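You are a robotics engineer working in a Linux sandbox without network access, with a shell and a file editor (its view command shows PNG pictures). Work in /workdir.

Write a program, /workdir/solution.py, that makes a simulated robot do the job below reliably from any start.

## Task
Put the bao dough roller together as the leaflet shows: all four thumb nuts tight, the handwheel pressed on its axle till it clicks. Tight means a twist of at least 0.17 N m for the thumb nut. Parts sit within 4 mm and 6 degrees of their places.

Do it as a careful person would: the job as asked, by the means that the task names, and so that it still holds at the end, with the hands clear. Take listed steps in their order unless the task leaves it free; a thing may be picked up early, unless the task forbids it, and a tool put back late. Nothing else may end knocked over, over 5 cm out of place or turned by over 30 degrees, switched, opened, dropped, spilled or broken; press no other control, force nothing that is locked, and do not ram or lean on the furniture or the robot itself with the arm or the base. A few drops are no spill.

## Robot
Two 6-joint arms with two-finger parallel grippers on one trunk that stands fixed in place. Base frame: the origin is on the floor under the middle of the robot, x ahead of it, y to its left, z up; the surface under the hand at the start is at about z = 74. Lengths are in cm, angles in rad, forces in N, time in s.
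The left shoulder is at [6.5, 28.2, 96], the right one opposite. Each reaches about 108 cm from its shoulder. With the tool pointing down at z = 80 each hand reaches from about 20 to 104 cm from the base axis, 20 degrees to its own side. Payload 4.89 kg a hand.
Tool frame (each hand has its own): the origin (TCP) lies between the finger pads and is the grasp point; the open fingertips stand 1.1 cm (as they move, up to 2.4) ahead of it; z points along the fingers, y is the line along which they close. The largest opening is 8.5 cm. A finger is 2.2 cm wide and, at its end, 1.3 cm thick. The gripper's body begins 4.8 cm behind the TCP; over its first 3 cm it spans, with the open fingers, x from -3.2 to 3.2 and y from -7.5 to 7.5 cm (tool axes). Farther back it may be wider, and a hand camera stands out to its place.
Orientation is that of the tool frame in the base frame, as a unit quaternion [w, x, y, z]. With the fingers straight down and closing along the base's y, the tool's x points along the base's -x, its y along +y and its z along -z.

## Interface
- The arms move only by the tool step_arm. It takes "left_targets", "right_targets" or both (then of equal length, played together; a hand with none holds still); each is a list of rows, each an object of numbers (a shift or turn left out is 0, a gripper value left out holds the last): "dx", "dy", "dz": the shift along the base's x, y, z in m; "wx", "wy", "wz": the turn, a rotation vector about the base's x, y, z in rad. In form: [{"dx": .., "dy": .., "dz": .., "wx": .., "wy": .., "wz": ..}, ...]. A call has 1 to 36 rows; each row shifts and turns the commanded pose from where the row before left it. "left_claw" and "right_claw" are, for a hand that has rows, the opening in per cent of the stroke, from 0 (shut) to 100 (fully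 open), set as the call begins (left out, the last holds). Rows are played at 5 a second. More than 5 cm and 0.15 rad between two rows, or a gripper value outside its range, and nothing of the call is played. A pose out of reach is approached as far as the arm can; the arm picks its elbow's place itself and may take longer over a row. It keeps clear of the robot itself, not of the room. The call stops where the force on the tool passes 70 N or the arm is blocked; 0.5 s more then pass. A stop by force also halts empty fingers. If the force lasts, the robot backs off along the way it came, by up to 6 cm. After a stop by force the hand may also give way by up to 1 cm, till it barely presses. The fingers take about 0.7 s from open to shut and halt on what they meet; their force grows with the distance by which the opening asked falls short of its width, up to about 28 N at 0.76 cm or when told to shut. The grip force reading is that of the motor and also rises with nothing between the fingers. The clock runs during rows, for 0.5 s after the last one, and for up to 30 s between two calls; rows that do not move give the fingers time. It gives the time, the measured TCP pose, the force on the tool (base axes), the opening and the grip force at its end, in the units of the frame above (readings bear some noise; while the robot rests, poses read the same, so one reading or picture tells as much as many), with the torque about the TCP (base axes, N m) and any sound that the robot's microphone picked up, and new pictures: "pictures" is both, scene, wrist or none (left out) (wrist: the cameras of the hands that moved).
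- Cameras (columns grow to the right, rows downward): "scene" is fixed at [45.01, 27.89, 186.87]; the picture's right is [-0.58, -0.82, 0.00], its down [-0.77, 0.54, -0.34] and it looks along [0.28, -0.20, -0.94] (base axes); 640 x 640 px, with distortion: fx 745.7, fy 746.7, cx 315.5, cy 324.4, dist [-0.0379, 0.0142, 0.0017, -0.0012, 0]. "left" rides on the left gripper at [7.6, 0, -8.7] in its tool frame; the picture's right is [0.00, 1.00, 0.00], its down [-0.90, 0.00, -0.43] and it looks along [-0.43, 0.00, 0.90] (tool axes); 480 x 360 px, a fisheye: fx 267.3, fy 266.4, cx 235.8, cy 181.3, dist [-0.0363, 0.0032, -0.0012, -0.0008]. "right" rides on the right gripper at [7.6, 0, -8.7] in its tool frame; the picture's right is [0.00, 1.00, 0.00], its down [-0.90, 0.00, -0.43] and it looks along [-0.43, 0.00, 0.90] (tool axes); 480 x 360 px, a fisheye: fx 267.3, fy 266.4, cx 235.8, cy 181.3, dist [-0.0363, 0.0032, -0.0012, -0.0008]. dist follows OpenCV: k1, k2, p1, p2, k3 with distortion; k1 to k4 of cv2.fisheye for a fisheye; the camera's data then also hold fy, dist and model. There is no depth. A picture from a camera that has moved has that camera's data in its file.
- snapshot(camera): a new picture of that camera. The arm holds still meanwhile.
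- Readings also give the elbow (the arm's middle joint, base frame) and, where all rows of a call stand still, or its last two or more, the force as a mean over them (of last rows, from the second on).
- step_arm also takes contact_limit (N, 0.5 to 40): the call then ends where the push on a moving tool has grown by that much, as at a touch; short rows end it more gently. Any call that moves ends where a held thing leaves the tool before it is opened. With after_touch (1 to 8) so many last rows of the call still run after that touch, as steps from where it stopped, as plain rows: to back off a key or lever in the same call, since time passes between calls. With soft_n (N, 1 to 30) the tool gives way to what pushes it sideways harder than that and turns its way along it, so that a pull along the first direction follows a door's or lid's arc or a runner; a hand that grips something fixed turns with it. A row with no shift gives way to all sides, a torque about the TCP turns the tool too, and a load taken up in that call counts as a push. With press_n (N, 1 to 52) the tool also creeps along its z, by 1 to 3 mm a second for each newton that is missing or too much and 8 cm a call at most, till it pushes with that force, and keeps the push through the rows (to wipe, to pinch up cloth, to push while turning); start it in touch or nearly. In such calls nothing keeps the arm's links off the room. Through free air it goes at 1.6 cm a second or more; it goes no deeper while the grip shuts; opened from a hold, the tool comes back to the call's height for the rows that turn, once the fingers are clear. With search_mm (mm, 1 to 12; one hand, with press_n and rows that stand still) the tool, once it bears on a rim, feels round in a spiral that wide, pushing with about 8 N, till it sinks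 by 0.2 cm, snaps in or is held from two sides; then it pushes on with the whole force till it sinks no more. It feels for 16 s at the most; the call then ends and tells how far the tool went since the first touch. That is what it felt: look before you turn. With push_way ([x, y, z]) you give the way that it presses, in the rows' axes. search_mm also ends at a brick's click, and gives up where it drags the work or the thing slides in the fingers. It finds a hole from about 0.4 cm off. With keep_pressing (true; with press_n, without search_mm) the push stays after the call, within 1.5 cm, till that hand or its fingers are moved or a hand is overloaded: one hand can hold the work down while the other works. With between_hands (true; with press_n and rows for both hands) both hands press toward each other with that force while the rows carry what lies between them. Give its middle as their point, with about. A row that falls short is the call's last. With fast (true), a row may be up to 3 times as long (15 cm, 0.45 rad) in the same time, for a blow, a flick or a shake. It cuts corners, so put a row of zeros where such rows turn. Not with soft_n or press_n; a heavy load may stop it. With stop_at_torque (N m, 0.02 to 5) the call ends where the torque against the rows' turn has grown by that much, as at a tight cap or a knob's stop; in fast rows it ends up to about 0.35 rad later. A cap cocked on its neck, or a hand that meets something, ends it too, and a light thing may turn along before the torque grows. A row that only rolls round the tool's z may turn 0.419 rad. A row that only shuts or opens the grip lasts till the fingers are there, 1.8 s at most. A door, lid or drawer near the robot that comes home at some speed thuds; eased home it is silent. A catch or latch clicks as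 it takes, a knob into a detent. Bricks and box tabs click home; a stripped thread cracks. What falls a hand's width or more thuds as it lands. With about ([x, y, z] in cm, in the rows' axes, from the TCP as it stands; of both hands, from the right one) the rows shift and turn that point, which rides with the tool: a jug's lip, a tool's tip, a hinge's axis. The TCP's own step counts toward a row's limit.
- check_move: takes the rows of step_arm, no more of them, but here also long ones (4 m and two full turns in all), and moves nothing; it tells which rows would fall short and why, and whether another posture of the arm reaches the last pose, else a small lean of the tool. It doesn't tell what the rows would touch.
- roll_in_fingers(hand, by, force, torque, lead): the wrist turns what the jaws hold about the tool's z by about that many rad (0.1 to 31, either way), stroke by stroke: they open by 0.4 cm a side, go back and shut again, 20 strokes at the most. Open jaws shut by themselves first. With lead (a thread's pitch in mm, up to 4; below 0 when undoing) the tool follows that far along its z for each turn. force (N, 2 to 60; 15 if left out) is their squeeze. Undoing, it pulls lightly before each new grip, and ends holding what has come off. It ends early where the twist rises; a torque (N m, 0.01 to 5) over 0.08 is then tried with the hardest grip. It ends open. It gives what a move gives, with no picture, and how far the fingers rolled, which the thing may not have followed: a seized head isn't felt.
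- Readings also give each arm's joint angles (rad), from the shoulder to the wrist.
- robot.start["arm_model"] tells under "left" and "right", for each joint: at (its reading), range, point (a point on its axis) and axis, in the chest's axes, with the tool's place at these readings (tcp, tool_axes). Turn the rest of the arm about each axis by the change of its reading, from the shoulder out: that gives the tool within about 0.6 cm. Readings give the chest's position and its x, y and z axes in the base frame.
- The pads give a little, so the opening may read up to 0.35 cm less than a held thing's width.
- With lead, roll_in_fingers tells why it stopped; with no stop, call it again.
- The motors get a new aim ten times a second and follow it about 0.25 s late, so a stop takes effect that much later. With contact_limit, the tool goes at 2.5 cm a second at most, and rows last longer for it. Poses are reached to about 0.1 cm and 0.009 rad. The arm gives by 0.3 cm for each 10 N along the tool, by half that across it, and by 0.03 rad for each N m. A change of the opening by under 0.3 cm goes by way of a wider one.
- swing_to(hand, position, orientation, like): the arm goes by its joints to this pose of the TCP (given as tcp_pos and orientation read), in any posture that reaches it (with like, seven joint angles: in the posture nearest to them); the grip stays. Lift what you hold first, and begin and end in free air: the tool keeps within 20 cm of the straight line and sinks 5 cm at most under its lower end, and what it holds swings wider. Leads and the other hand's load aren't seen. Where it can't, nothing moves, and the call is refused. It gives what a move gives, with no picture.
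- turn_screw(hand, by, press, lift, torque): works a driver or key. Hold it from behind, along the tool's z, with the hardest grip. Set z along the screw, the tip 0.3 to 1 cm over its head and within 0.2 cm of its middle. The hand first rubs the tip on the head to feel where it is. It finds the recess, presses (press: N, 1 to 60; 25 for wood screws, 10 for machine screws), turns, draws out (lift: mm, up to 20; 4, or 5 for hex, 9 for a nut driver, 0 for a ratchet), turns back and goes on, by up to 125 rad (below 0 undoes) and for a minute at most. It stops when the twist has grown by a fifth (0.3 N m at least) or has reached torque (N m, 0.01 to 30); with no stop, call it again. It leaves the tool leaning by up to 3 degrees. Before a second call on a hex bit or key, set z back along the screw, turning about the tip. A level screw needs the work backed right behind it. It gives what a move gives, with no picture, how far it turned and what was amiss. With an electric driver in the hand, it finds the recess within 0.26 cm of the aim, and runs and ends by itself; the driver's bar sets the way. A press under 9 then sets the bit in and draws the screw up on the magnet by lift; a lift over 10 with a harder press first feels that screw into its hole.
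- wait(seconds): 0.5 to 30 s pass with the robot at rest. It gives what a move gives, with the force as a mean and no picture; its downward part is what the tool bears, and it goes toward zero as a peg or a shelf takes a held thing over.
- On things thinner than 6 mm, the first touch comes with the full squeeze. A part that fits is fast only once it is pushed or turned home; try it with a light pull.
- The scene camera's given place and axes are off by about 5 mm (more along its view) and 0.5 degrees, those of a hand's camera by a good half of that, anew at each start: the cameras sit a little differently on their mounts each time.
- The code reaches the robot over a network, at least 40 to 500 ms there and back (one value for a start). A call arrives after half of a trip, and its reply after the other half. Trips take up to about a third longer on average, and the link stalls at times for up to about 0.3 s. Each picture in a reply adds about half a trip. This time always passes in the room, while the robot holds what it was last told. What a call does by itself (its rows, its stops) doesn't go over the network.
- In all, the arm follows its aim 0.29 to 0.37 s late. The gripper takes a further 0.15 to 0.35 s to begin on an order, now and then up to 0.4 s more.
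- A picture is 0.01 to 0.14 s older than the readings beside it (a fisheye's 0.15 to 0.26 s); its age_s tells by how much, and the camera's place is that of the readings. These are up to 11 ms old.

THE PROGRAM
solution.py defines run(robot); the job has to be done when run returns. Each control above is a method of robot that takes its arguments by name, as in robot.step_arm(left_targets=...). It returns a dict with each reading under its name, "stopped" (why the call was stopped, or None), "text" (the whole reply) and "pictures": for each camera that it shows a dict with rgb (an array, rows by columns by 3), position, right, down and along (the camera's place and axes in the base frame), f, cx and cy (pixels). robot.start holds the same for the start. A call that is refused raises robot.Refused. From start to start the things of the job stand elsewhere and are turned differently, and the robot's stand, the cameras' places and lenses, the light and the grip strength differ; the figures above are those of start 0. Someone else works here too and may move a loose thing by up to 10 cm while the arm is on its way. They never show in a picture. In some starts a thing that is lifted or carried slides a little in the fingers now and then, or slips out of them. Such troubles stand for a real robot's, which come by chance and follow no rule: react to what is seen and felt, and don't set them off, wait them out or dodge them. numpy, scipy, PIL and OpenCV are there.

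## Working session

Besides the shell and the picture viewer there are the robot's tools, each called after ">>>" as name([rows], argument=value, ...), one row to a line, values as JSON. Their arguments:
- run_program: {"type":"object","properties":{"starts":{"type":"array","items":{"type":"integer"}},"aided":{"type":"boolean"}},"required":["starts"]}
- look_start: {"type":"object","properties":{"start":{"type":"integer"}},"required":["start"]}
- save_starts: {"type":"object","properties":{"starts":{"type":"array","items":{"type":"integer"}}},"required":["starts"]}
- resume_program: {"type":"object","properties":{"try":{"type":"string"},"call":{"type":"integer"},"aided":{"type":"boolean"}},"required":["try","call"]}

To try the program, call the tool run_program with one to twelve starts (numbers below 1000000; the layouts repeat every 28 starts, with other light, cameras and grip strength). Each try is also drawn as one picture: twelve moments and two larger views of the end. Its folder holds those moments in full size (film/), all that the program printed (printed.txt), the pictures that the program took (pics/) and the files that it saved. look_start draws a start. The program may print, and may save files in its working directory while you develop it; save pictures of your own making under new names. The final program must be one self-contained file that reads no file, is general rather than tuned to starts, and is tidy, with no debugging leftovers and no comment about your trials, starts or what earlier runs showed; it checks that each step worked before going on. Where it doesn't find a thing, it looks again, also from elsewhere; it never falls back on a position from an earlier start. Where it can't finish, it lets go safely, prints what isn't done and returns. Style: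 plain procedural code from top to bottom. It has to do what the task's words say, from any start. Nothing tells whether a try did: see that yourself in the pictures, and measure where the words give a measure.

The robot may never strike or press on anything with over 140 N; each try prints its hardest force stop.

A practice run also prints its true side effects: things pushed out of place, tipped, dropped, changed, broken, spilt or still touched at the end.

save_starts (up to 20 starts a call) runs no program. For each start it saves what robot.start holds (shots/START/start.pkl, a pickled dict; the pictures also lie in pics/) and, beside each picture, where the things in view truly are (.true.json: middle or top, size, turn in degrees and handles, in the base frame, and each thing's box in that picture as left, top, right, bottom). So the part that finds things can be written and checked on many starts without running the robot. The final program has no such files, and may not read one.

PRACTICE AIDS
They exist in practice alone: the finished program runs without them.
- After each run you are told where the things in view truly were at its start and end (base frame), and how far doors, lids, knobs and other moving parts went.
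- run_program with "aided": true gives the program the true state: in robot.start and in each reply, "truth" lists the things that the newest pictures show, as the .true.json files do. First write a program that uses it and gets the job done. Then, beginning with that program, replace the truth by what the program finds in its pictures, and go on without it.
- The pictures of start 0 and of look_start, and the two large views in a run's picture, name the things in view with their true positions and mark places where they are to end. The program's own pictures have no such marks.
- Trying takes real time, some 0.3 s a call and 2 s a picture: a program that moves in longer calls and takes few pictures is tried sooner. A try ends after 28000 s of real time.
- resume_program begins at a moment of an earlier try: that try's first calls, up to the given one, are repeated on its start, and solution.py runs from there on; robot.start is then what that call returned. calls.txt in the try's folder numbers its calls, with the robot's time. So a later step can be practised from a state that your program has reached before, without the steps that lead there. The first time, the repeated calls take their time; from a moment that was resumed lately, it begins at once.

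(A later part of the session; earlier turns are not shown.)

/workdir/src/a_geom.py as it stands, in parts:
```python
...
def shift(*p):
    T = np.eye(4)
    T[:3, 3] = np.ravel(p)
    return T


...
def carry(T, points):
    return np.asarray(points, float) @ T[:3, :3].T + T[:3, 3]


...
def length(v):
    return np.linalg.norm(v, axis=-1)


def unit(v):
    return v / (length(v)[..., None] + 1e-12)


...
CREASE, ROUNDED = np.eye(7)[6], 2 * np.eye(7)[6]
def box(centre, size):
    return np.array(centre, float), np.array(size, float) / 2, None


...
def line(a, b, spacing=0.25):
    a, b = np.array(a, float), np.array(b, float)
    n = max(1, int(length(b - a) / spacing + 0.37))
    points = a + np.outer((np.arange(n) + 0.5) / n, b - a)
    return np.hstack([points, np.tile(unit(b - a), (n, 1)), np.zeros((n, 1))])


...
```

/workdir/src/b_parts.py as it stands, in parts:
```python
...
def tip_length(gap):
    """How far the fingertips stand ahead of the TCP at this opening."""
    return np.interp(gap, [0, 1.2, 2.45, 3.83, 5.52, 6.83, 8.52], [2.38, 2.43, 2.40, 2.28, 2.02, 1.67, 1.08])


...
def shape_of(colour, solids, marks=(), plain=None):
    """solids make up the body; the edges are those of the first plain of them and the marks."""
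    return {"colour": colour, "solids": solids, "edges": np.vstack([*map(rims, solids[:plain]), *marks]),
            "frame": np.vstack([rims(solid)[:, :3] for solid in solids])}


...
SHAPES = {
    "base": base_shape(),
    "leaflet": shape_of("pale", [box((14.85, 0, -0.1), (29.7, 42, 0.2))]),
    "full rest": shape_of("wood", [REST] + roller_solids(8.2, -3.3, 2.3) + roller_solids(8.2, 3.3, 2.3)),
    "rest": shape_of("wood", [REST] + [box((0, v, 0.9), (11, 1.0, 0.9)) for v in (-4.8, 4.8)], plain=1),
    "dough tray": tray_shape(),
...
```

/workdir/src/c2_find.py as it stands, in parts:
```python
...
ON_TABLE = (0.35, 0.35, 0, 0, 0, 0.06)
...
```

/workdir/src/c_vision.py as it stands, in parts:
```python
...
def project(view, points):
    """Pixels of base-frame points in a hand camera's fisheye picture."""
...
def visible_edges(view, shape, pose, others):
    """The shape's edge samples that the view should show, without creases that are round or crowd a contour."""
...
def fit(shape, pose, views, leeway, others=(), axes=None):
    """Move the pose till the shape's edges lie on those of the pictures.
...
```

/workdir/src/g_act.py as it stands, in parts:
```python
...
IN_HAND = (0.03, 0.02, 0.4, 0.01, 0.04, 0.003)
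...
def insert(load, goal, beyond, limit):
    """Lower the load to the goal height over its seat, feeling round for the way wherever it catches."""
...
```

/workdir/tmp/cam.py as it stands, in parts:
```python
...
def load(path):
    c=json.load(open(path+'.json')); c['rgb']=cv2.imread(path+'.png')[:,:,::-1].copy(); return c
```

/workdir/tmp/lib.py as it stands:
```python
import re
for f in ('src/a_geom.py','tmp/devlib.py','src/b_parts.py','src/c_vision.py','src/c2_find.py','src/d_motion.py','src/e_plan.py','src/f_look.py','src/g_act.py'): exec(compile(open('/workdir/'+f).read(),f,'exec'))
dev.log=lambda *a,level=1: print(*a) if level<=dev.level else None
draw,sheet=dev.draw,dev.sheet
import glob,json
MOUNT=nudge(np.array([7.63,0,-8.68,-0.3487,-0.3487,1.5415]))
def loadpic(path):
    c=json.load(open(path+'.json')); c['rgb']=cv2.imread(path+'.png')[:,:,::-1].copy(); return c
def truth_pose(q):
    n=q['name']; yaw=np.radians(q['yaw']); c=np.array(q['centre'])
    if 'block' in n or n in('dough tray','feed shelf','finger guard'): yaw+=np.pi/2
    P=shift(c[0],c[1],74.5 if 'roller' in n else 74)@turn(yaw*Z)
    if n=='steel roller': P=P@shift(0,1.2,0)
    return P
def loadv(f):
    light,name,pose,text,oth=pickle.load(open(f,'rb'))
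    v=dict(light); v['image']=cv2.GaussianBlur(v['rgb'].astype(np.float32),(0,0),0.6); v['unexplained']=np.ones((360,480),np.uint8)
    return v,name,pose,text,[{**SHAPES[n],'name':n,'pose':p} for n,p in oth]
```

View /workdir/tmp/b.png

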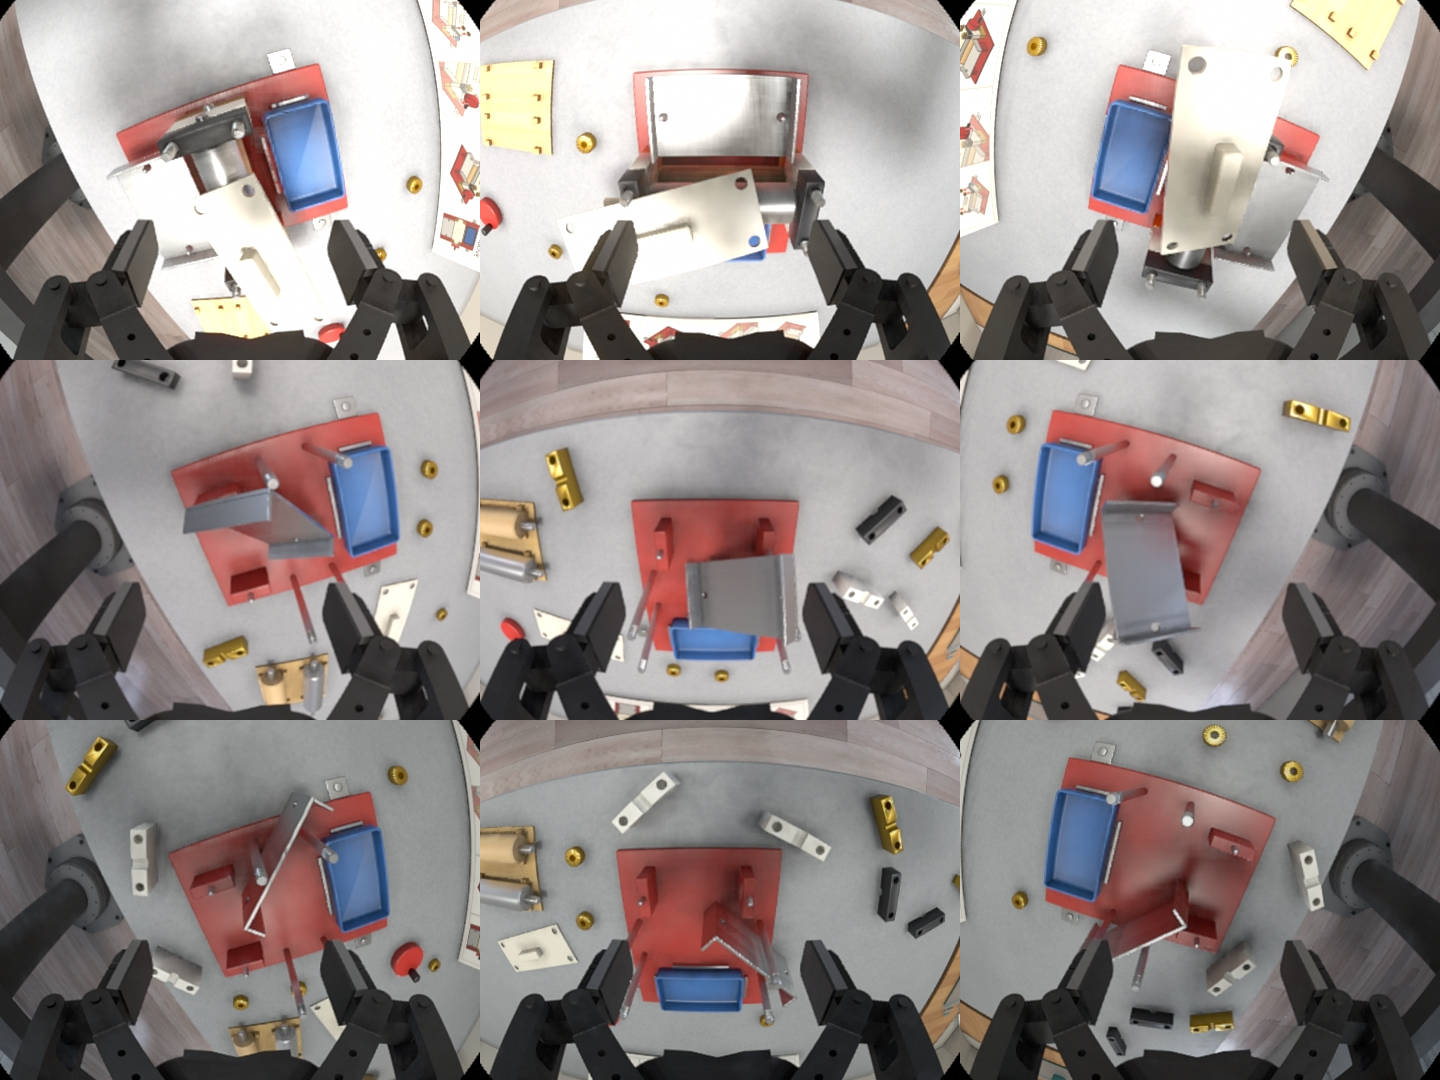

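```bash
cd /workdir; grep -A200 "DROPPED finger guard" runs/030_start47/log.txt | grep -E "DROPPED|TROUBLE|fallen|righting|gap|in hand" | cut -c1-200 | head -36; echo; sed -n '/STEP dough tray/,/TROUBLE/p' runs/030_start49/log.txt | head -48 | grep -v STOP | cut -c1-210
```

```text
[ 1169.2 c369] DROPPED finger guard at [ 89.062 -17.288  77.348] 8 20
[ 1169.2 c369] TROUBLE test drop
[ 1220.4 c384]     fallen finger guard [ 91.324 -23.771  75.572] up [-0.008  0.117  0.993] 0.78 err [ 0.07 -0.05  0.06] tilt 7
[ 1259.7 c387]     fallen finger guard [ 91.312 -23.755  75.582] up [-0.007  0.117  0.993] 0.75 err [ 0.06 -0.03  0.07] tilt 7
[ 1288.7 c390]     fallen thumb nut [ 80.323 -14.619  76.539] up [-0.001 -0.999  0.041] 0.46 err [-10.36  -6.16   1.83] tilt 0
[ 1324.2 c400]     fallen thumb nut [ 77.586 -34.241  75.927] up [-0.016  0.677  0.736] 0.46 err [-0.25  0.5   1.2 ] tilt 0
[ 1379.2 c410]     fallen thumb nut [90.669 -8.591 74.877] up [ 0.012 -0.015 -1.   ] 0.74 err [-0.03 -0.09  0.16] tilt 0
[ 1425.2 c413]     fallen thumb nut [ 80.016 -14.346  76.031] up [ 0.002 -0.997  0.08 ] 0.48 err [-10.69  -5.8    1.32] tilt 0
[ 1446.2 c416]     fallen thumb nut [ 80.207 -13.844  75.859] up [-0.     0.993 -0.117] 0.31 err [-10.49  -5.39   1.18] tilt 0
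[ 1446.2 c416]   plan righting right tilt 0 width 5.0 gap 6.8 drop 0 seat [ 91. -26.  74.] up [0. 0. 1.] cost 0.62
[ 1468.2 c422]     gap 5.02 21.1 [-0.5, -0.4, 1.1]
[ 1472.5 c424]     in hand [-0.005  0.001  0.027] [ 0.002  0.001 -0.001] support 0.77 gap 5.02 err [0.06 0.02 0.08] tilt 0 prior err [0.07 0.02 0.06] tilt 0
[ 1493.1 c431]     fallen finger guard [ 90.982 -26.011  75.515] up [0.042 0.086 0.995] 0.82 err [-0.05  0.02  0.06] tilt 5
[ 1530.6 c434]     fallen finger guard [ 90.983 -26.006  75.537] up [0.034 0.086 0.996] 0.79 err [-0.04  0.02  0.07] tilt 5
[ 1530.6 c434]   plan righting right tilt 0 width 5.0 gap 6.8 drop 0 seat [ 91. -26.  74.] up [0. 0. 1.] cost 0.59
[ 1558.3 c440]     gap 4.98 21.1 [0.8, 0.5, 0.1]
[ 1561.8 c442]     in hand [-0.041  0.01   0.048] [-0.     0.013 -0.003] support 0.72 gap 4.98 err [-0.01  0.05  0.05] tilt 0 prior err [0.02 0.04 0.  ] tilt 0
[ 1582.5 c449]     fallen finger guard [ 91.135 -25.963  75.488] up [0.036 0.089 0.995] 0.81 err [ 0.01 -0.03  0.03] tilt 5
[ 1622.9 c452]     fallen finger guard [ 91.132 -25.962  75.522] up [-0.036 -0.087  0.996] 0.81 err [ 0.   -0.03  0.06] tilt 5
[ 1622.9 c452]   plan righting right tilt 0 width 5.0 gap 6.8 drop 0 seat [ 91. -26.  74.] up [-0. -0.  1.] cost 0.59
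[ 1648.8 c458]     gap 4.99 20.7 [-0.1, 0.1, 0.2]
[ 1652.3 c460]     in hand [-0.03   0.004  0.057] [-0.004  0.011  0.002] support 0.73 gap 4.99 err [-0.   -0.02  0.04] tilt 0 prior err [ 0.02 -0.02 -0.02] tilt 0
[ 1673.0 c467]     fallen finger guard [ 91.083 -26.115  75.521] up [-0.036 -0.085  0.996] 0.82 err [-0.04  0.02  0.05] tilt 5
[ 1718.0 c470]     fallen finger guard [ 91.079 -26.113  75.53 ] up [-0.034 -0.085  0.996] 0.82 err [-0.05  0.02  0.06] tilt 5
[ 1718.0 c470]   plan righting right tilt 0 width 5.0 gap 6.8 drop 0 seat [ 91. -26.  74.] up [-0. -0.  1.] cost 0.59
[ 1749.3 c476]     gap 5.01 20.1 [0.3, -0.1, -0.1]
[ 1752.8 c478]     in hand [-0.039  0.008  0.071] [-0.004  0.003  0.   ] support 0.78 gap 5.01 err [-0.03  0.    0.03] tilt 0 prior err [ 0.   -0.   -0.04] tilt 0
[ 1773.5 c485]     fallen finger guard [ 91.006 -25.898  75.498] up [0.035 0.086 0.996] 0.81 err [-0.02  0.03  0.03] tilt 5
[ 1820.4 c488]     fallen finger guard [ 90.992 -25.895  75.534] up [0.034 0.085 0.996] 0.81 err [-0.03  0.04  0.07] tilt 5
[ 1820.4 c488] TROUBLE the finger guard does not stand up
[ 1896.5 c509]     fallen thumb nut [ 77.78  -34.654  74.86 ] up [ 0.058 -0.042 -0.997] 0.76 err [-0.03  0.04  0.14] tilt 0
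[ 1932.9 c512]     fallen thumb nut [ 77.796 -34.678  74.611] up [ 0.006  0.028 -1.   ] 0 err [-0.    0.03 -0.11] tilt 0
[ 1968.1 c522]     fallen thumb nut [74.16  23.578 74.913] up [ 0.015 -0.158 -0.987] 0.65 err [-0.06 -0.02  0.2 ] tilt 0
[ 2014.3 c526]     fallen thumb nut [74.14  23.679 74.814] up [-0.025  0.152 -0.988] 0.63 err [-0.08  0.09  0.1 ] tilt 0
[ 2036.2 c529]     fallen thumb nut [74.166 23.603 74.916] up [-0.03   0.138 -0.99 ] 0.68 err [-0.05  0.01  0.2 ] tilt 0
[ 2036.2 c529]   plan righting right tilt 0 width 5.0 gap 6.8 drop 0 seat [ 91. -26.  74.] up [0. 0. 1.] cost 0.59

[   69.1 c17] STEP dough tray [91.062 21.529 74.   ]
[   69.1 c17]   plan direct left tilt 0 width 6.6 gap 8.4 drop 0.0 seat [81.983  7.022 74.8  ] up [-0. -0.  1.] cost 0.18
[  104.2 c19]     sight dough tray [91.077 21.589 74.   ] off 0.061 support 0.51 err [-0.02  0.09  0.  ] tilt 0
[  108.1 c20]     sight dough tray [91.083 21.599 74.   ] off 0.013 support 0.42 err [-0.02  0.1   0.  ] tilt 0
[  113.0 c23]     gap 6.58 38.8 [0.3, 0.4, 2.8]
[  114.9 c24]     carry 12 heights [2. 3. 3. 3.]
[  118.6 c25]     in hand [0.006 0.004 0.298] [-0.003  0.011  0.   ] support 0.52 gap 6.58 err [-0.04  0.09  0.3 ] tilt 0 prior err [-0.04  0.1   0.  ] tilt 0
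[  126.9 c31]     down [0.101 0.065 0.308] [2.1, -0.1, 8.9]
[  128.2 c32]     in hand [ 0.014 -0.007  0.   ] [-0.005 -0.     0.   ] support 0.54 gap 6.58 err [-0.03  0.06  0.31] tilt 0 prior err [-0.04  0.07  0.31] tilt 0
[  132.4 c34]     down [0.04  0.029 0.318] [-0.5, 0.0, 0.4]
[  133.7 c35]     in hand [ 0.004 -0.009 -0.02 ] [-0.002 -0.001  0.   ] support 0.57 gap 6.58 err [0.02 0.11 0.22] tilt 1 prior err [0.02 0.12 0.24] tilt 1
[  137.5 c37]     down [0.029 0.132 0.309] [-1.9, 4.7, 0.9]
[  138.8 c38]     in hand [ 0.008 -0.014 -0.02 ] [-0.001 -0.002  0.   ] support 0.56 gap 6.58 err [0.03 0.05 0.29] tilt 0 prior err [0.02 0.06 0.31] tilt 0
[  142.5 c40]     down [ 0.023 -0.121  0.269] [-1.8, -0.5, 7.5]
[  146.4 c42]     down [ 0.164 -0.007  0.259] [5.8, 0.4, 7.6]
[  150.4 c44]     down [-0.085  0.097  0.319] [-1.0, 4.6, 0.8]
[  151.7 c45]     in hand [-0.001 -0.002  0.001] [-0.001  0.002 -0.   ] support 0.55 gap 6.58 err [0.05 0.06 0.23] tilt 1 prior err [0.06 0.06 0.23] tilt 1
[  156.1 c47]     down [ 0.018 -0.162  0.28 ] [0.3, 0.0, 1.5]
[  159.9 c49]     down [0.078 0.221 0.27 ] [0.0, 1.1, 0.8]
[  164.1 c51]     down [-0.171 -0.011  0.33 ] [-4.3, 0.9, -0.3]
[  165.3 c52]     in hand [-0.003  0.015  0.021] [ 0.     0.003 -0.   ] support 0.54 gap 6.58 err [0.07 0.05 0.25] tilt 1 prior err [0.07 0.04 0.23] tilt 1
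[  169.5 c54]     down [0.267 0.039 0.281] [4.2, -2.9, 7.5]
[  173.3 c56]     down [-0.01   0.313  0.341] [-1.1, 0.2, 0.0]
[  174.5 c57]     in hand [ 0.001 -0.002  0.001] [-0.  0. -0.] support 0.53 gap 6.58 err [0.05 0.06 0.34] tilt 1 prior err [0.05 0.06 0.34] tilt 1
[  178.8 c59]     down [ 0.037 -0.204  0.342] [1.1, -4.8, 0.2]
[  180.0 c60]     in hand [ 0.005 -0.003 -0.006] [-0.     0.001 -0.   ] support 0.53 gap 6.58 err [0.03 0.13 0.27] tilt 1 prior err [0.02 0.13 0.27] tilt 1
[  181.7 c61] TROUBLE the dough tray does not go in
[  284.0 c86] STEP dough tray [91.115 21.591 74.   ]
[  284.0 c86]   plan direct left tilt 0 width 6.6 gap 8.4 drop 0.0 seat [81.983  7.022 74.8  ] up [-0. -0.  1.] cost 0.18
[  301.9 c88]     sight dough tray [91.113 21.63  74.   ] off 0.039 support 0.51 err [ 0.01  0.03 -0.  ] tilt 0
[  305.9 c89]     sight dough tray [91.102 21.656 74.   ] off 0.028 support 0.41 err [ 0.    0.06 -0.  ] tilt 0
[  310.8 c92]     gap 6.61 38.7 [0.3, -0.3, 0.1]
[  312.7 c93]     carry 12 heights [3. 3. 3. 3.]
[  318.8 c96] DROPPED dough tray at [83.675  9.641 77.18 ] 9 12
[  318.8 c96] TROUBLE test drop
[  398.7 c114] STEP dough tray [87.803 14.801 74.635]
[  398.7 c114]   plan righting left tilt 0 width 6.6 gap 8.4 drop 0 seat [91.   24.   73.95] up [ 0. -0.  1.] cost 0.34
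[  415.4 c116]     sight dough tray [87.875 14.87  74.635] off 0.1 support 0.6 err [0.07 0.09 0.01] tilt 10
[  419.3 c117]     sight dough tray [87.861 14.922 74.635] off 0.054 support 0.44 err [0.05 0.14 0.01] tilt 10
[  424.2 c120]     gap 6.62 38.2 [0.6, 0.2, -0.3]
```

```bash
cd /workdir; cat tmp/z.py; ls runs/030_start49/v00{19,20,25}*; grep -h -E "in hand" runs/02[578]*/log.txt runs/030*/log.txt | grep "gap 6\.[56]" | cut -c1-170 | head -40
```

```text
import sys,pickle,cv2,numpy as np
ims=[]
for f in sys.argv[1:]:
    light,name,pose,text,oth=pickle.load(open(f,'rb'))
    im=(255*(light['rgb']/255.)**0.7).astype(np.uint8).copy()
    cv2.putText(im,f[-24:],(3,14),0,0.5,(255,0,255),1)
    ims.append(im)
while len(ims)%4: ims.append(ims[0]*0)
cv2.imwrite('tmp/a.png',np.vstack([np.hstack(ims[i:i+4]) for i in range(0,len(ims),4)])[:,:,::-1])
runs/030_start49/v0019_000.pkl
runs/030_start49/v0020_001.pkl
runs/030_start49/v0025_002.pkl
[  114.7 c26]     in hand [0.011 0.005 0.019] [ 0.002 -0.002 -0.001] support 0.59 gap 6.6 err [-0.08 -0.09 -0.04] tilt 0 prior err [-0.08 -0.09 -0.06] tilt 0
[  144.9 c40]     in hand [ 0.016 -0.002  0.084] [-0.002 -0.013  0.001] support 0.65 gap 6.62 err [ 0.01 -0.52  0.08] tilt 0 prior err [-0.   -0.53 -0.  ] tilt 0
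[  152.7 c47]     in hand [-0.001  0.063  0.027] [0.001 0.048 0.   ] support 0.6 gap 6.62 err [ 0.01 -0.51  0.02] tilt 4 prior err [ 0.01 -0.52 -0.01] tilt 4
[  155.1 c49]     in hand [-0.004  0.074 -0.002] [ 0.001  0.05  -0.   ] support 0.57 gap 6.62 err [ 0.   -0.51 -0.02] tilt 4 prior err [ 0.01 -0.53 -0.01] tilt 4
[  221.9 c72]     in hand [ 0.013 -0.025  0.751] [-0.002 -0.01   0.001] support 0.42 gap 6.64 err [-0.26  0.15  0.15] tilt 3 prior err [-0.27  0.17 -0.6 ] tilt 3
[  229.8 c79]     in hand [-0.005  0.016 -0.541] [ 0.001  0.013 -0.001] support 0.48 gap 6.64 err [-0.24  0.15 -0.29] tilt 3 prior err [-0.24  0.15  0.25] tilt 3
[  118.6 c26]     in hand [-0.023  0.005 -0.035] [-0.001  0.007 -0.   ] support 0.52 gap 6.61 err [-0.08 -0.06 -0.04] tilt 0 prior err [-0.06 -0.06 -0.01] tilt 0
[  121.9 c27]     in hand [ 0.043  0.011 -0.034] [ 0.008 -0.011 -0.004] support 0.63 gap 6.62 err [ 0.04 -0.1  -0.05] tilt 0 prior err [ 0.01 -0.1  -0.02] tilt 0
[  115.0 c26]     in hand [0.017 0.018 0.09 ] [-0.002 -0.002  0.002] support 0.61 gap 6.6 err [0.05 0.02 0.16] tilt 0 prior err [ 0.04 -0.    0.07] tilt 0
[  117.8 c26]     in hand [-0.009  0.011  0.007] [-0.     0.002  0.001] support 0.47 gap 6.59 err [-0.04  0.02  0.  ] tilt 0 prior err [-0.04  0.01 -0.  ] tilt 0
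[  148.9 c40]     in hand [ 0.02  -0.023  0.1  ] [ 0.002  0.    -0.   ] support 0.63 gap 6.58 err [ 0.04 -0.    0.11] tilt 0 prior err [0.02 0.02 0.01] tilt 0
[  123.3 c25]     in hand [0.002 0.003 0.08 ] [-0.001 -0.005 -0.   ] support 0.58 gap 6.61 err [-0.04  0.01  0.11] tilt 0 prior err [-0.04 -0.    0.03] tilt 0
[  487.0 c130]     in hand [-0.    -0.065 -0.039] [-0.     0.03  -0.001] support 0.79 gap 6.59 err [-0.02  0.1  -0.  ] tilt 14 prior err [-0.02  0.13  0.03] tilt 14
[  254.6 c48]     in hand [0.019 0.015 0.037] [ 0.004 -0.003 -0.002] support 0.65 gap 6.6 err [ 0.02 -0.28 -0.02] tilt 0 prior err [ 0.   -0.29 -0.06] tilt 0
[  289.3 c62]     in hand [-0.013 -0.019  0.11 ] [-0.002 -0.002  0.001] support 0.61 gap 6.61 err [-0.02 -0.04  0.11] tilt 0 prior err [-0.01 -0.02 -0.  ] tilt 0
[  251.8 c52]     in hand [0.034 0.023 0.05 ] [-0.004  0.006  0.002] support 0.59 gap 6.59 err [-0.01  0.05  0.1 ] tilt 1 prior err [-0.03  0.04  0.05] tilt 1
[  692.3 c162]     in hand [-0.006 -0.004 -0.05 ] [-0.001  0.005 -0.002] support 0.78 gap 6.61 err [ 0.02  0.02 -0.04] tilt 1 prior err [0.03 0.01 0.01] tilt 1
[  129.8 c25]     in hand [ 0.001 -0.023 -0.   ] [ 0.    -0.02  -0.001] support 0.49 gap 6.61 err [-0.01  0.08  0.07] tilt 0 prior err [-0.01  0.09  0.07] tilt 0
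[  280.9 c58]     in hand [0.009 0.006 0.09 ] [-0.001  0.005 -0.   ] support 0.72 gap 6.59 err [0.04 0.08 0.13] tilt 0 prior err [0.03 0.08 0.04] tilt 0
[  855.4 c172]     in hand [-0.001  0.014  0.489] [-0.003  0.003  0.   ] support 0.51 gap 6.65 err [ 0.12  0.07 -0.66] tilt 3 prior err [ 0.11  0.06 -1.15] tilt 3
[ 1294.2 c258]     in hand [ 0.001 -0.013  0.101] [ 0.    -0.009  0.   ] support 0.66 gap 6.61 err [-0.02  0.06  0.08] tilt 0 prior err [-0.02  0.06 -0.02] tilt 0
[ 1551.8 c311]     in hand [ 0.217 -0.015  0.19 ] [-0.001  0.046 -0.003] support 0.88 gap 6.59 err [ 0.39 -0.02  0.14] tilt 77 prior err [ 0.18 -0.   -0.1 ] tilt 77
[ 1645.0 c330]     in hand [0.003 0.026 0.083] [-0.001  0.004 -0.001] support 0.69 gap 6.59 err [0.02 0.04 0.07] tilt 0 prior err [ 0.02  0.02 -0.01] tilt 0
[  126.8 c25]     in hand [0.01  0.004 0.094] [-0.003  0.002  0.001] support 0.55 gap 6.6 err [0.06 0.01 0.15] tilt 0 prior err [0.05 0.01 0.06] tilt 0
[  261.0 c52]     in hand [0.005 0.005 0.097] [-0.001 -0.004  0.002] support 0.57 gap 6.61 err [0.03 0.06 0.1 ] tilt 1 prior err [ 0.02  0.05 -0.  ] tilt 1
[  922.2 c246]     in hand [0.015 0.012 0.006] [-0.001 -0.004 -0.004] support 0.69 gap 6.59 err [ 0.04 -0.04  0.04] tilt 1 prior err [ 0.04 -0.05  0.03] tilt 1
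[ 1536.1 c396]     in hand [-0.033  0.003 -0.086] [-0.     0.019 -0.001] support 0.79 gap 6.61 err [ 0.03 -0.06  0.02] tilt 15 prior err [ 0.04 -0.06  0.1 ] tilt 15
[  311.9 c69]     in hand [-0.005 -0.042  0.06 ] [-0.001  0.002 -0.   ] support 0.66 gap 6.58 err [ 0.   -0.07  0.09] tilt 0 prior err [ 0.01 -0.03  0.03] tilt 0
[  945.9 c213]     in hand [ 0.006 -0.004  0.041] [-0.001 -0.002 -0.002] support 0.74 gap 6.59 err [-0.03 -0.05  0.07] tilt 0 prior err [-0.03 -0.05  0.03] tilt 0
[  132.9 c25]     in hand [ 0.01  -0.021  0.102] [-0.002 -0.009  0.001] support 0.47 gap 6.6 err [0.01 0.37 0.07] tilt 0 prior err [ 0.    0.38 -0.03] tilt 0
[  143.7 c32]     in hand [-0.004 -0.066 -0.008] [ 0.    -0.046  0.   ] support 0.48 gap 6.6 err [0.03 0.34 0.05] tilt 3 prior err [0.03 0.35 0.06] tilt 3
[  149.1 c35]     in hand [-0.006 -0.001  0.011] [ 0.001 -0.012  0.   ] support 0.55 gap 6.6 err [-0.    0.37  0.04] tilt 0 prior err [0.   0.35 0.03] tilt 0
[  155.8 c38]     in hand [ 0.    -0.073  0.05 ] [ 0.    -0.044  0.   ] support 0.6 gap 6.6 err [-0.01  0.35  0.11] tilt 3 prior err [-0.01  0.37  0.06] tilt 3
[  148.5 c38]     in hand [-0.001  0.059 -0.384] [-0.003  0.036  0.   ] support 0.49 gap 6.62 err [-0.03  0.01 -0.42] tilt 0 prior err [-0.02 -0.01 -0.04] tilt 0
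[  151.2 c38]     in hand [-0.026 -0.065  0.155] [ 0.006 -0.045  0.002] support 0.53 gap 6.62 err [-0.05  0.04  0.15] tilt 0 prior err [-0.03  0.05 -0.  ] tilt 0
[ 1163.5 c356]     in hand [-0.003 -0.005 -0.078] [0.001 0.007 0.002] support 0.84 gap 6.59 err [-0.05 -0.02 -0.12] tilt 7 prior err [-0.06 -0.02 -0.04] tilt 7
[  337.8 c73]     in hand [-0.008 -0.001  0.116] [ 0.003 -0.001 -0.002] support 0.4 gap 6.6 err [-0.14 -0.03  0.09] tilt 0 prior err [-0.13 -0.03 -0.02] tilt 0
[  419.3 c92]     in hand [-0.02   0.003  0.19 ] [-0.004  0.002  0.001] support 0.52 gap 6.59 err [ 0.01 -0.09  0.14] tilt 0 prior err [ 0.03 -0.1  -0.05] tilt 0
[ 1015.8 c310]     in hand [ 0.002 -0.068 -0.142] [0.    0.04  0.002] support 0.8 gap 6.61 err [-0.04 -0.    0.01] tilt 6 prior err [-0.04  0.02  0.14] tilt 6
[  118.6 c25]     in hand [0.006 0.004 0.298] [-0.003  0.011  0.   ] support 0.52 gap 6.58 err [-0.04  0.09  0.3 ] tilt 0 prior err [-0.04  0.1   0.  ] tilt 0
```

```bash
cd /workdir; cat tmp/zoom.py; python3 - <<'EOF'
import sys; sys.path.insert(0,'tmp')
from lib import *
ims=[]
for f in ['runs/030_start49/v0019_000.pkl','runs/030_start49/v0020_001.pkl','runs/030_start49/v0025_002.pkl']:
    v,name,pose,text,oth=loadv(f)
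    ims.append(draw(v,[(SHAPES[name],pose)],s=3,size=640,gamma=0.6))
for f in ['runs/030_start49/v0019_000.pkl','runs/030_start49/v0020_001.pkl','runs/030_start49/v0025_002.pkl']:
    v,name,pose,text,oth=loadv(f)
    sh={**SHAPES[name]}
    e=visible_edges(v,sh,pose,()); px=(project(v,carry(pose,e[:,:3]))+0.5)*3-0.5
    im=cv2.resize((255*(v['rgb']/255.)**0.6).astype(np.uint8),None,fx=3,fy=3,interpolation=cv2.INTER_CUBIC)
    c=(px.min(0)+px.max(0))/2; r=np.ptp(px,axis=0).max()/2+60
    ims.append(cv2.resize(cv2.getRectSubPix(im,(int(2*r),int(2*r)),(float(c[0]),float(c[1]))),(640,640),interpolation=cv2.INTER_AREA))
sheet(ims,'tmp/a.png',3)
EOF
```

```text
import sys; sys.path.insert(0,'tmp')
from lib import *
ims=[]
for f in sys.argv[1:]:
    v,name,pose,text,oth=loadv(f)
    px=project(v,corners(name,pose)); c=(px.min(0)+px.max(0))/2; r=int((px.max(0)-px.min(0)).max()/2+12)
    im=cv2.getRectSubPix(v['rgb'],(2*r,2*r),(float(c[0]),float(c[1])))
    im=cv2.resize((255*(im/255.)**0.8).astype(np.uint8),(330,330),interpolation=cv2.INTER_CUBIC)
    cv2.putText(im,f[-22:-4],(3,14),0,0.5,(255,0,255),1); ims.append(im)
sheet(ims,'tmp/a.png',min(4,len(ims)))
```

View /workdir/tmp/a.png

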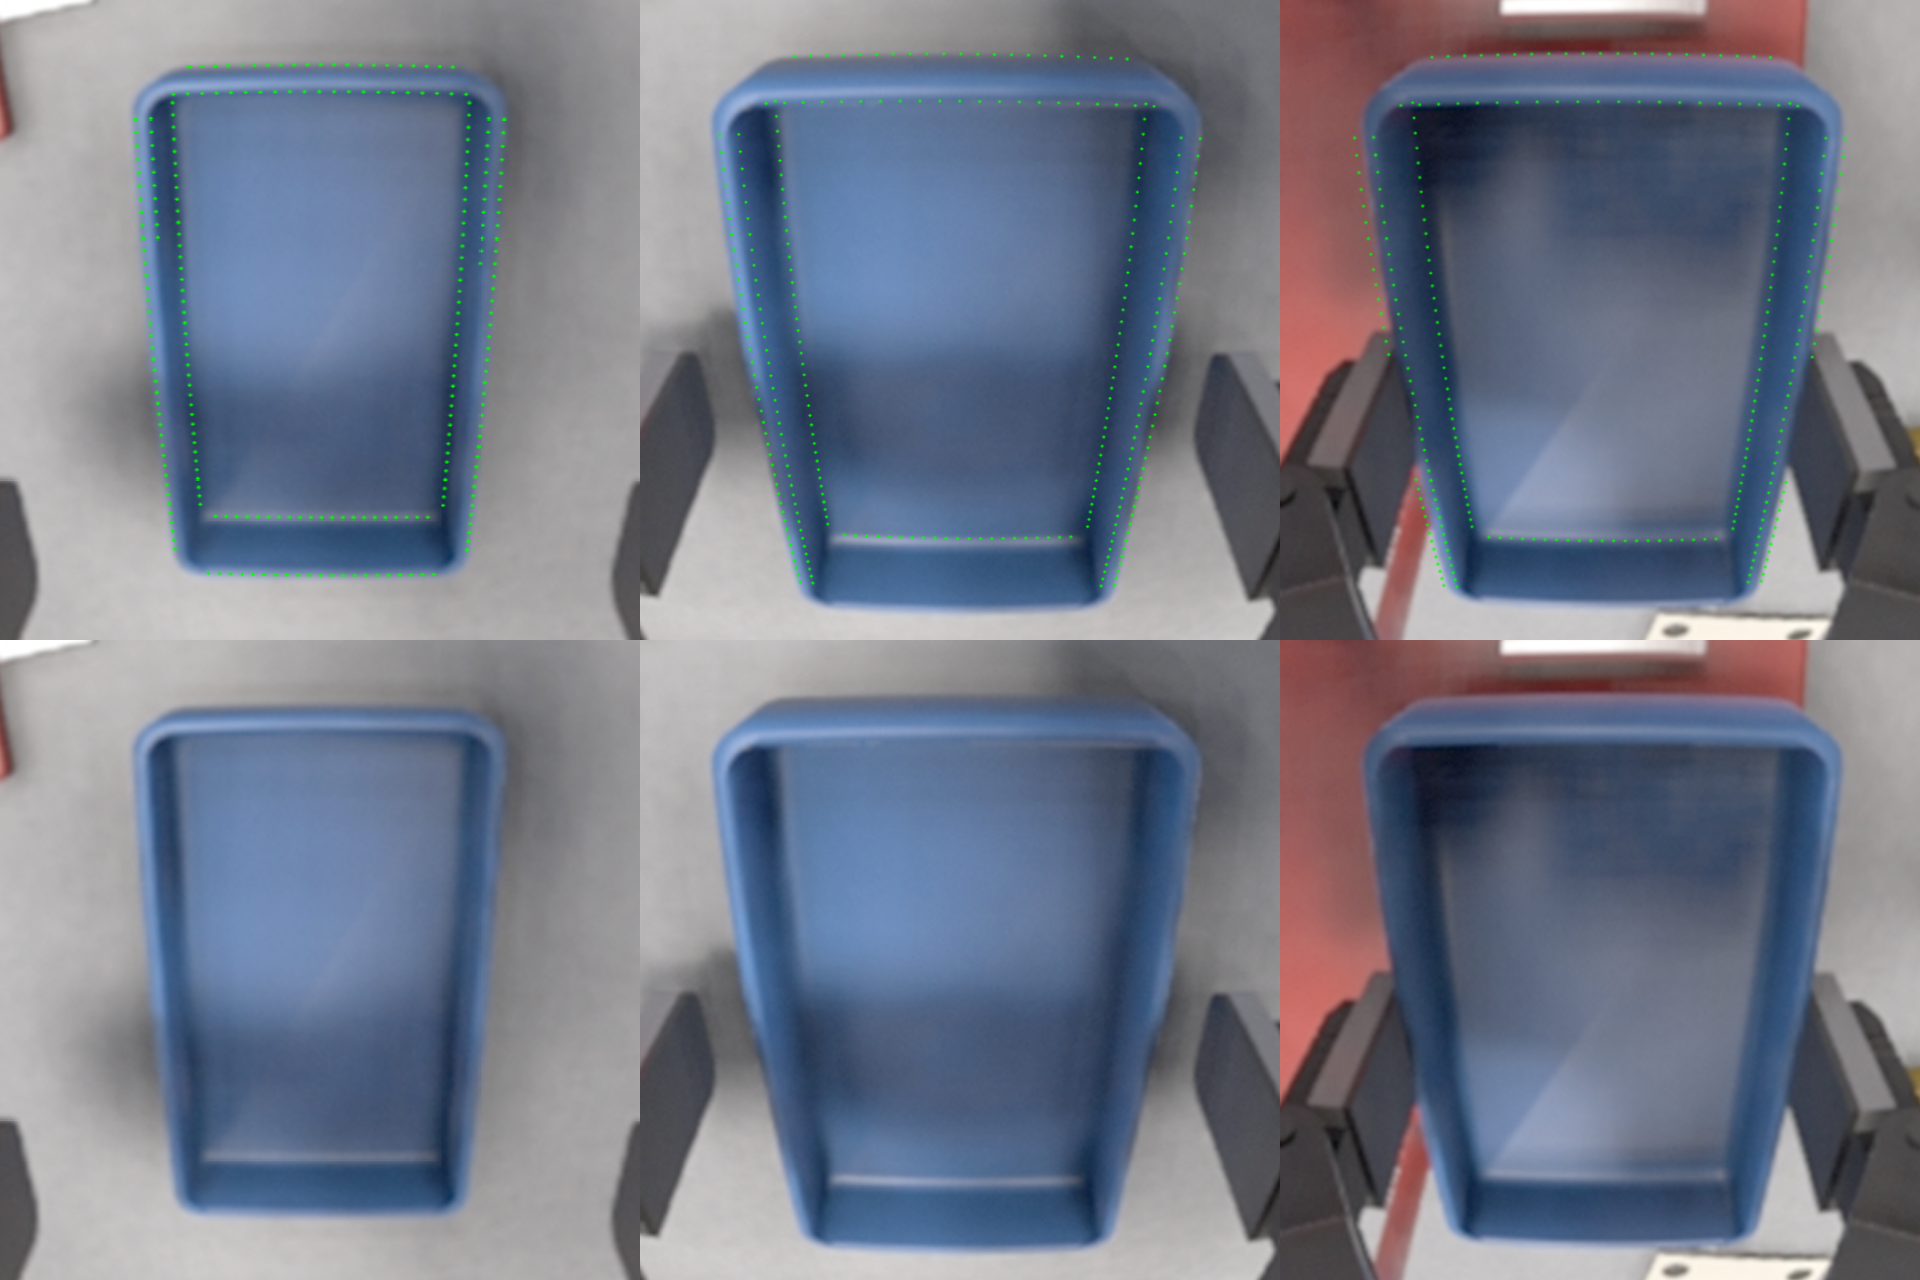

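```bash
cd /workdir; cat > tmp/t19.py <<'EOF'
import sys; sys.path.insert(0,'tmp')
from lib import *
import re
def tray(marks_spec):
    solids, marks = [box((0, 0, 0.2), (6.1, 10.5, 0.3))], []
    for s in (-1, 1):
        solids += [box((s * 3.14, 0, 1.27), (0.28, 10.5, 1.8)), box((0, s * 5.34, 1.27), (6.1, 0.28, 1.8))]
        for inset, z, kind in marks_spec:
            marks += [line((s * (3.3 - inset), -4.9, z), (s * (3.3 - inset), 4.9, z)) + kind,
                      line((-2.7, s * (5.5 - inset), z), (2.7, s * (5.5 - inset), z)) + kind]
    return shape_of("blue", solids, marks, plain=0)
O=[(0.02, 0.37, ROUNDED), (0.02, 2.17, ROUNDED)]
V={'cur':O+[(0.3,2.17,CREASE),(0.38,0.42,CREASE)],'none':O+[(0.3,2.17,CREASE)],'in.46':O+[(0.3,2.17,CREASE),(0.46,0.42,CREASE)],'outer':O,
 'o.05':[(0.05, 0.37, ROUNDED), (0.05, 2.15, ROUNDED),(0.3,2.15,CREASE)],'o.05f':[(0.05, 0.37, ROUNDED), (0.05, 2.15, ROUNDED),(0.3,2.15,CREASE),(0.44,0.42,CREASE)]}
cases=[]
for d in sorted(glob.glob('runs/02[5-9]*')+glob.glob('runs/03*')):
    try: L=open(d+'/log.txt').read().splitlines()
    except: continue
    for f in sorted(glob.glob(d+'/v*.pkl')):
        n=int(f.split('/v')[1][:4])
        if n>400: continue
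        ls=[l for l in L if f' c{n}]' in l and ('in hand' in l or 'sight dough' in l)]
        if len(ls)!=1: continue
        try: light,name,pose,text,oth=pickle.load(open(f,'rb'))
        except: continue
        if name!='dough tray': continue
        m=re.search(r'err \[(.*?)\] tilt (\d+)',ls[0])
        if not m or int(m.group(2))>0: continue
        err=np.array(m.group(1).split(),float)
        cases.append((f,'in hand' in ls[0],shift(-err)@pose))
print(len(cases))
for k,spec in V.items():
    sh=tray(spec); H=[];S=[]
    for f,inh,true in cases:
        v,*_=loadv(f)
        if inh:
            axes=v['tool']@shift(0,0,tip_length(6.6)-0.6); level=unit(np.cross(axes[:3,1],Z)); axes[:3,:3]=np.c_[level,axes[:3,1],np.cross(level,axes[:3,1])]
            p,s=fit(sh,true,[v],IN_HAND,(),axes); H.append((carry(p,[0,0,1.1])[2]-carry(true,[0,0,1.1])[2],s))
        elif true[2,3]<74.2:
            p,s=fit(sh,true,[v],ON_TABLE); S.append((length(p[:2,3]-true[:2,3]),s))
    H,S=np.array(H),np.array(S)
    print(k,'hand dz mean %.2f sd %.2f min %.2f max %.2f sup %.2f/%.2f'%(H[:,0].mean(),H[:,0].std(),H[:,0].min(),H[:,0].max(),H[:,1].mean(),H[:,1].min()),len(H),'| sight err mean %.2f max %.2f sup %.2f/%.2f'%(S[:,0].mean(),S[:,0].max(),S[:,1].mean(),S[:,1].min()),len(S))
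EOF
python3 tmp/t19.py
```

```text
161
cur hand dz mean -0.08 sd 0.27 min -0.67 max 0.25 sup 0.54/0.34 32 | sight err mean 0.09 max 0.33 sup 0.55/0.37 106
none hand dz mean 0.07 sd 0.09 min -0.16 max 0.24 sup 0.59/0.43 32 | sight err mean 0.08 max 0.33 sup 0.65/0.41 106
in.46 hand dz mean 0.05 sd 0.09 min -0.14 max 0.24 sup 0.53/0.36 32 | sight err mean 0.08 max 0.37 sup 0.57/0.41 106
outer hand dz mean 0.04 sd 0.08 min -0.16 max 0.22 sup 0.74/0.59 32 | sight err mean 0.12 max 0.70 sup 0.78/0.56 106
o.05 hand dz mean 0.19 sd 0.15 min -0.08 max 0.57 sup 0.54/0.34 32 | sight err mean 0.27 max 0.60 sup 0.62/0.47 106
o.05f hand dz mean -0.06 sd 0.29 min -0.61 max 0.60 sup 0.54/0.40 32 | sight err mean 0.21 max 0.50 sup 0.55/0.39 106
```

```bash
cd /workdir; python3 - <<'EOF'
s=open('tmp/t19.py').read()
a=s.index("V={"); b=s.index("cases=[]")
s=s[:a]+"""def OO(i,z=2.17,zb=0.37): return [(i,zb,ROUNDED),(i,z,ROUNDED)]
V={'0,.3':OO(0)+[(0.3,2.17,CREASE)],'0,.27':OO(0)+[(0.27,2.17,CREASE)],'0,.33':OO(0)+[(0.33,2.12,CREASE)],'.01,.3,z2.1':OO(0.0,2.1,0.25)+[(0.3,2.1,CREASE)],'0,.3,f.5':OO(0)+[(0.3,2.17,CREASE),(0.5,0.42,CREASE)],'-.01':OO(-0.01,2.05,0.3)+[(0.28,2.1,CREASE)],'outer0':OO(0)}
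"""+s[b:]
open('tmp/t19b.py','w').write(s)
EOF
python3 tmp/t19b.py
```

```text
161
0,.3 hand dz mean 0.04 sd 0.09 min -0.15 max 0.20 sup 0.58/0.44 32 | sight err mean 0.07 max 0.34 sup 0.65/0.44 106
0,.27 hand dz mean 0.03 sd 0.08 min -0.13 max 0.17 sup 0.62/0.44 32 | sight err mean 0.07 max 0.34 sup 0.70/0.47 106
0,.33 hand dz mean -0.07 sd 0.21 min -0.62 max 0.19 sup 0.53/0.40 32 | sight err mean 0.11 max 0.58 sup 0.59/0.44 106
.01,.3,z2.1 hand dz mean 0.12 sd 0.08 min -0.04 max 0.29 sup 0.59/0.42 32 | sight err mean 0.13 max 0.62 sup 0.60/0.36 106
0,.3,f.5 hand dz mean 0.03 sd 0.06 min -0.06 max 0.17 sup 0.56/0.43 32 | sight err mean 0.07 max 0.40 sup 0.60/0.41 106
-.01 hand dz mean 0.15 sd 0.10 min -0.02 max 0.34 sup 0.62/0.42 32 | sight err mean 0.23 max 0.66 sup 0.63/0.43 106
outer0 hand dz mean 0.01 sd 0.07 min -0.15 max 0.16 sup 0.77/0.56 32 | sight err mean 0.10 max 0.72 sup 0.81/0.52 106
```

```bash
cd /workdir; python3 - <<'EOF'
s=open('tmp/t19b.py').read()
a=s.index("V={"); b=s.index("cases=[]")
s=s[:a]+"""V={'0,.24':OO(0)+[(0.24,2.17,CREASE)],'0,.25,z2.2':OO(0,2.2)+[(0.25,2.2,CREASE)],'0,.25,f.5':OO(0)+[(0.25,2.17,CREASE),(0.5,0.42,CREASE)],'0,.25,f.55':OO(0)+[(0.25,2.17,CREASE),(0.55,0.35,CREASE)],'0,.25,f.5z.3':OO(0)+[(0.25,2.17,CREASE),(0.5,0.3,CREASE)],'0,.21':OO(0)+[(0.21,2.17,CREASE)]}
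"""+s[b:]
s=s.replace("(s * 3.14, 0, 1.27), (0.28,","(s * 3.18, 0, 1.27), (0.22,").replace("(0, s * 5.34, 1.27), (6.1, 0.28,","(0, s * 5.38, 1.27), (6.2, 0.22,").replace("(0, 0, 0.2), (6.1, 10.5, 0.3)","(0, 0, 0.17), (6.2, 10.6, 0.24)")
open('tmp/t19c.py','w').write(s)
EOF
python3 tmp/t19c.py
```

```text
161
0,.24 hand dz mean 0.02 sd 0.07 min -0.08 max 0.18 sup 0.65/0.49 32 | sight err mean 0.07 max 0.23 sup 0.74/0.55 106
0,.25,z2.2 hand dz mean -0.00 sd 0.07 min -0.12 max 0.13 sup 0.65/0.50 32 | sight err mean 0.07 max 0.30 sup 0.72/0.50 106
0,.25,f.5 hand dz mean 0.03 sd 0.07 min -0.13 max 0.19 sup 0.60/0.42 32 | sight err mean 0.06 max 0.22 sup 0.64/0.44 106
0,.25,f.55 hand dz mean 0.05 sd 0.08 min -0.10 max 0.25 sup 0.58/0.42 32 | sight err mean 0.07 max 0.49 sup 0.61/0.38 106
0,.25,f.5z.3 hand dz mean 0.03 sd 0.07 min -0.10 max 0.18 sup 0.61/0.44 32 | sight err mean 0.07 max 0.49 sup 0.63/0.39 106
0,.21 hand dz mean 0.02 sd 0.06 min -0.11 max 0.16 sup 0.66/0.49 32 | sight err mean 0.07 max 0.27 sup 0.78/0.56 106
```

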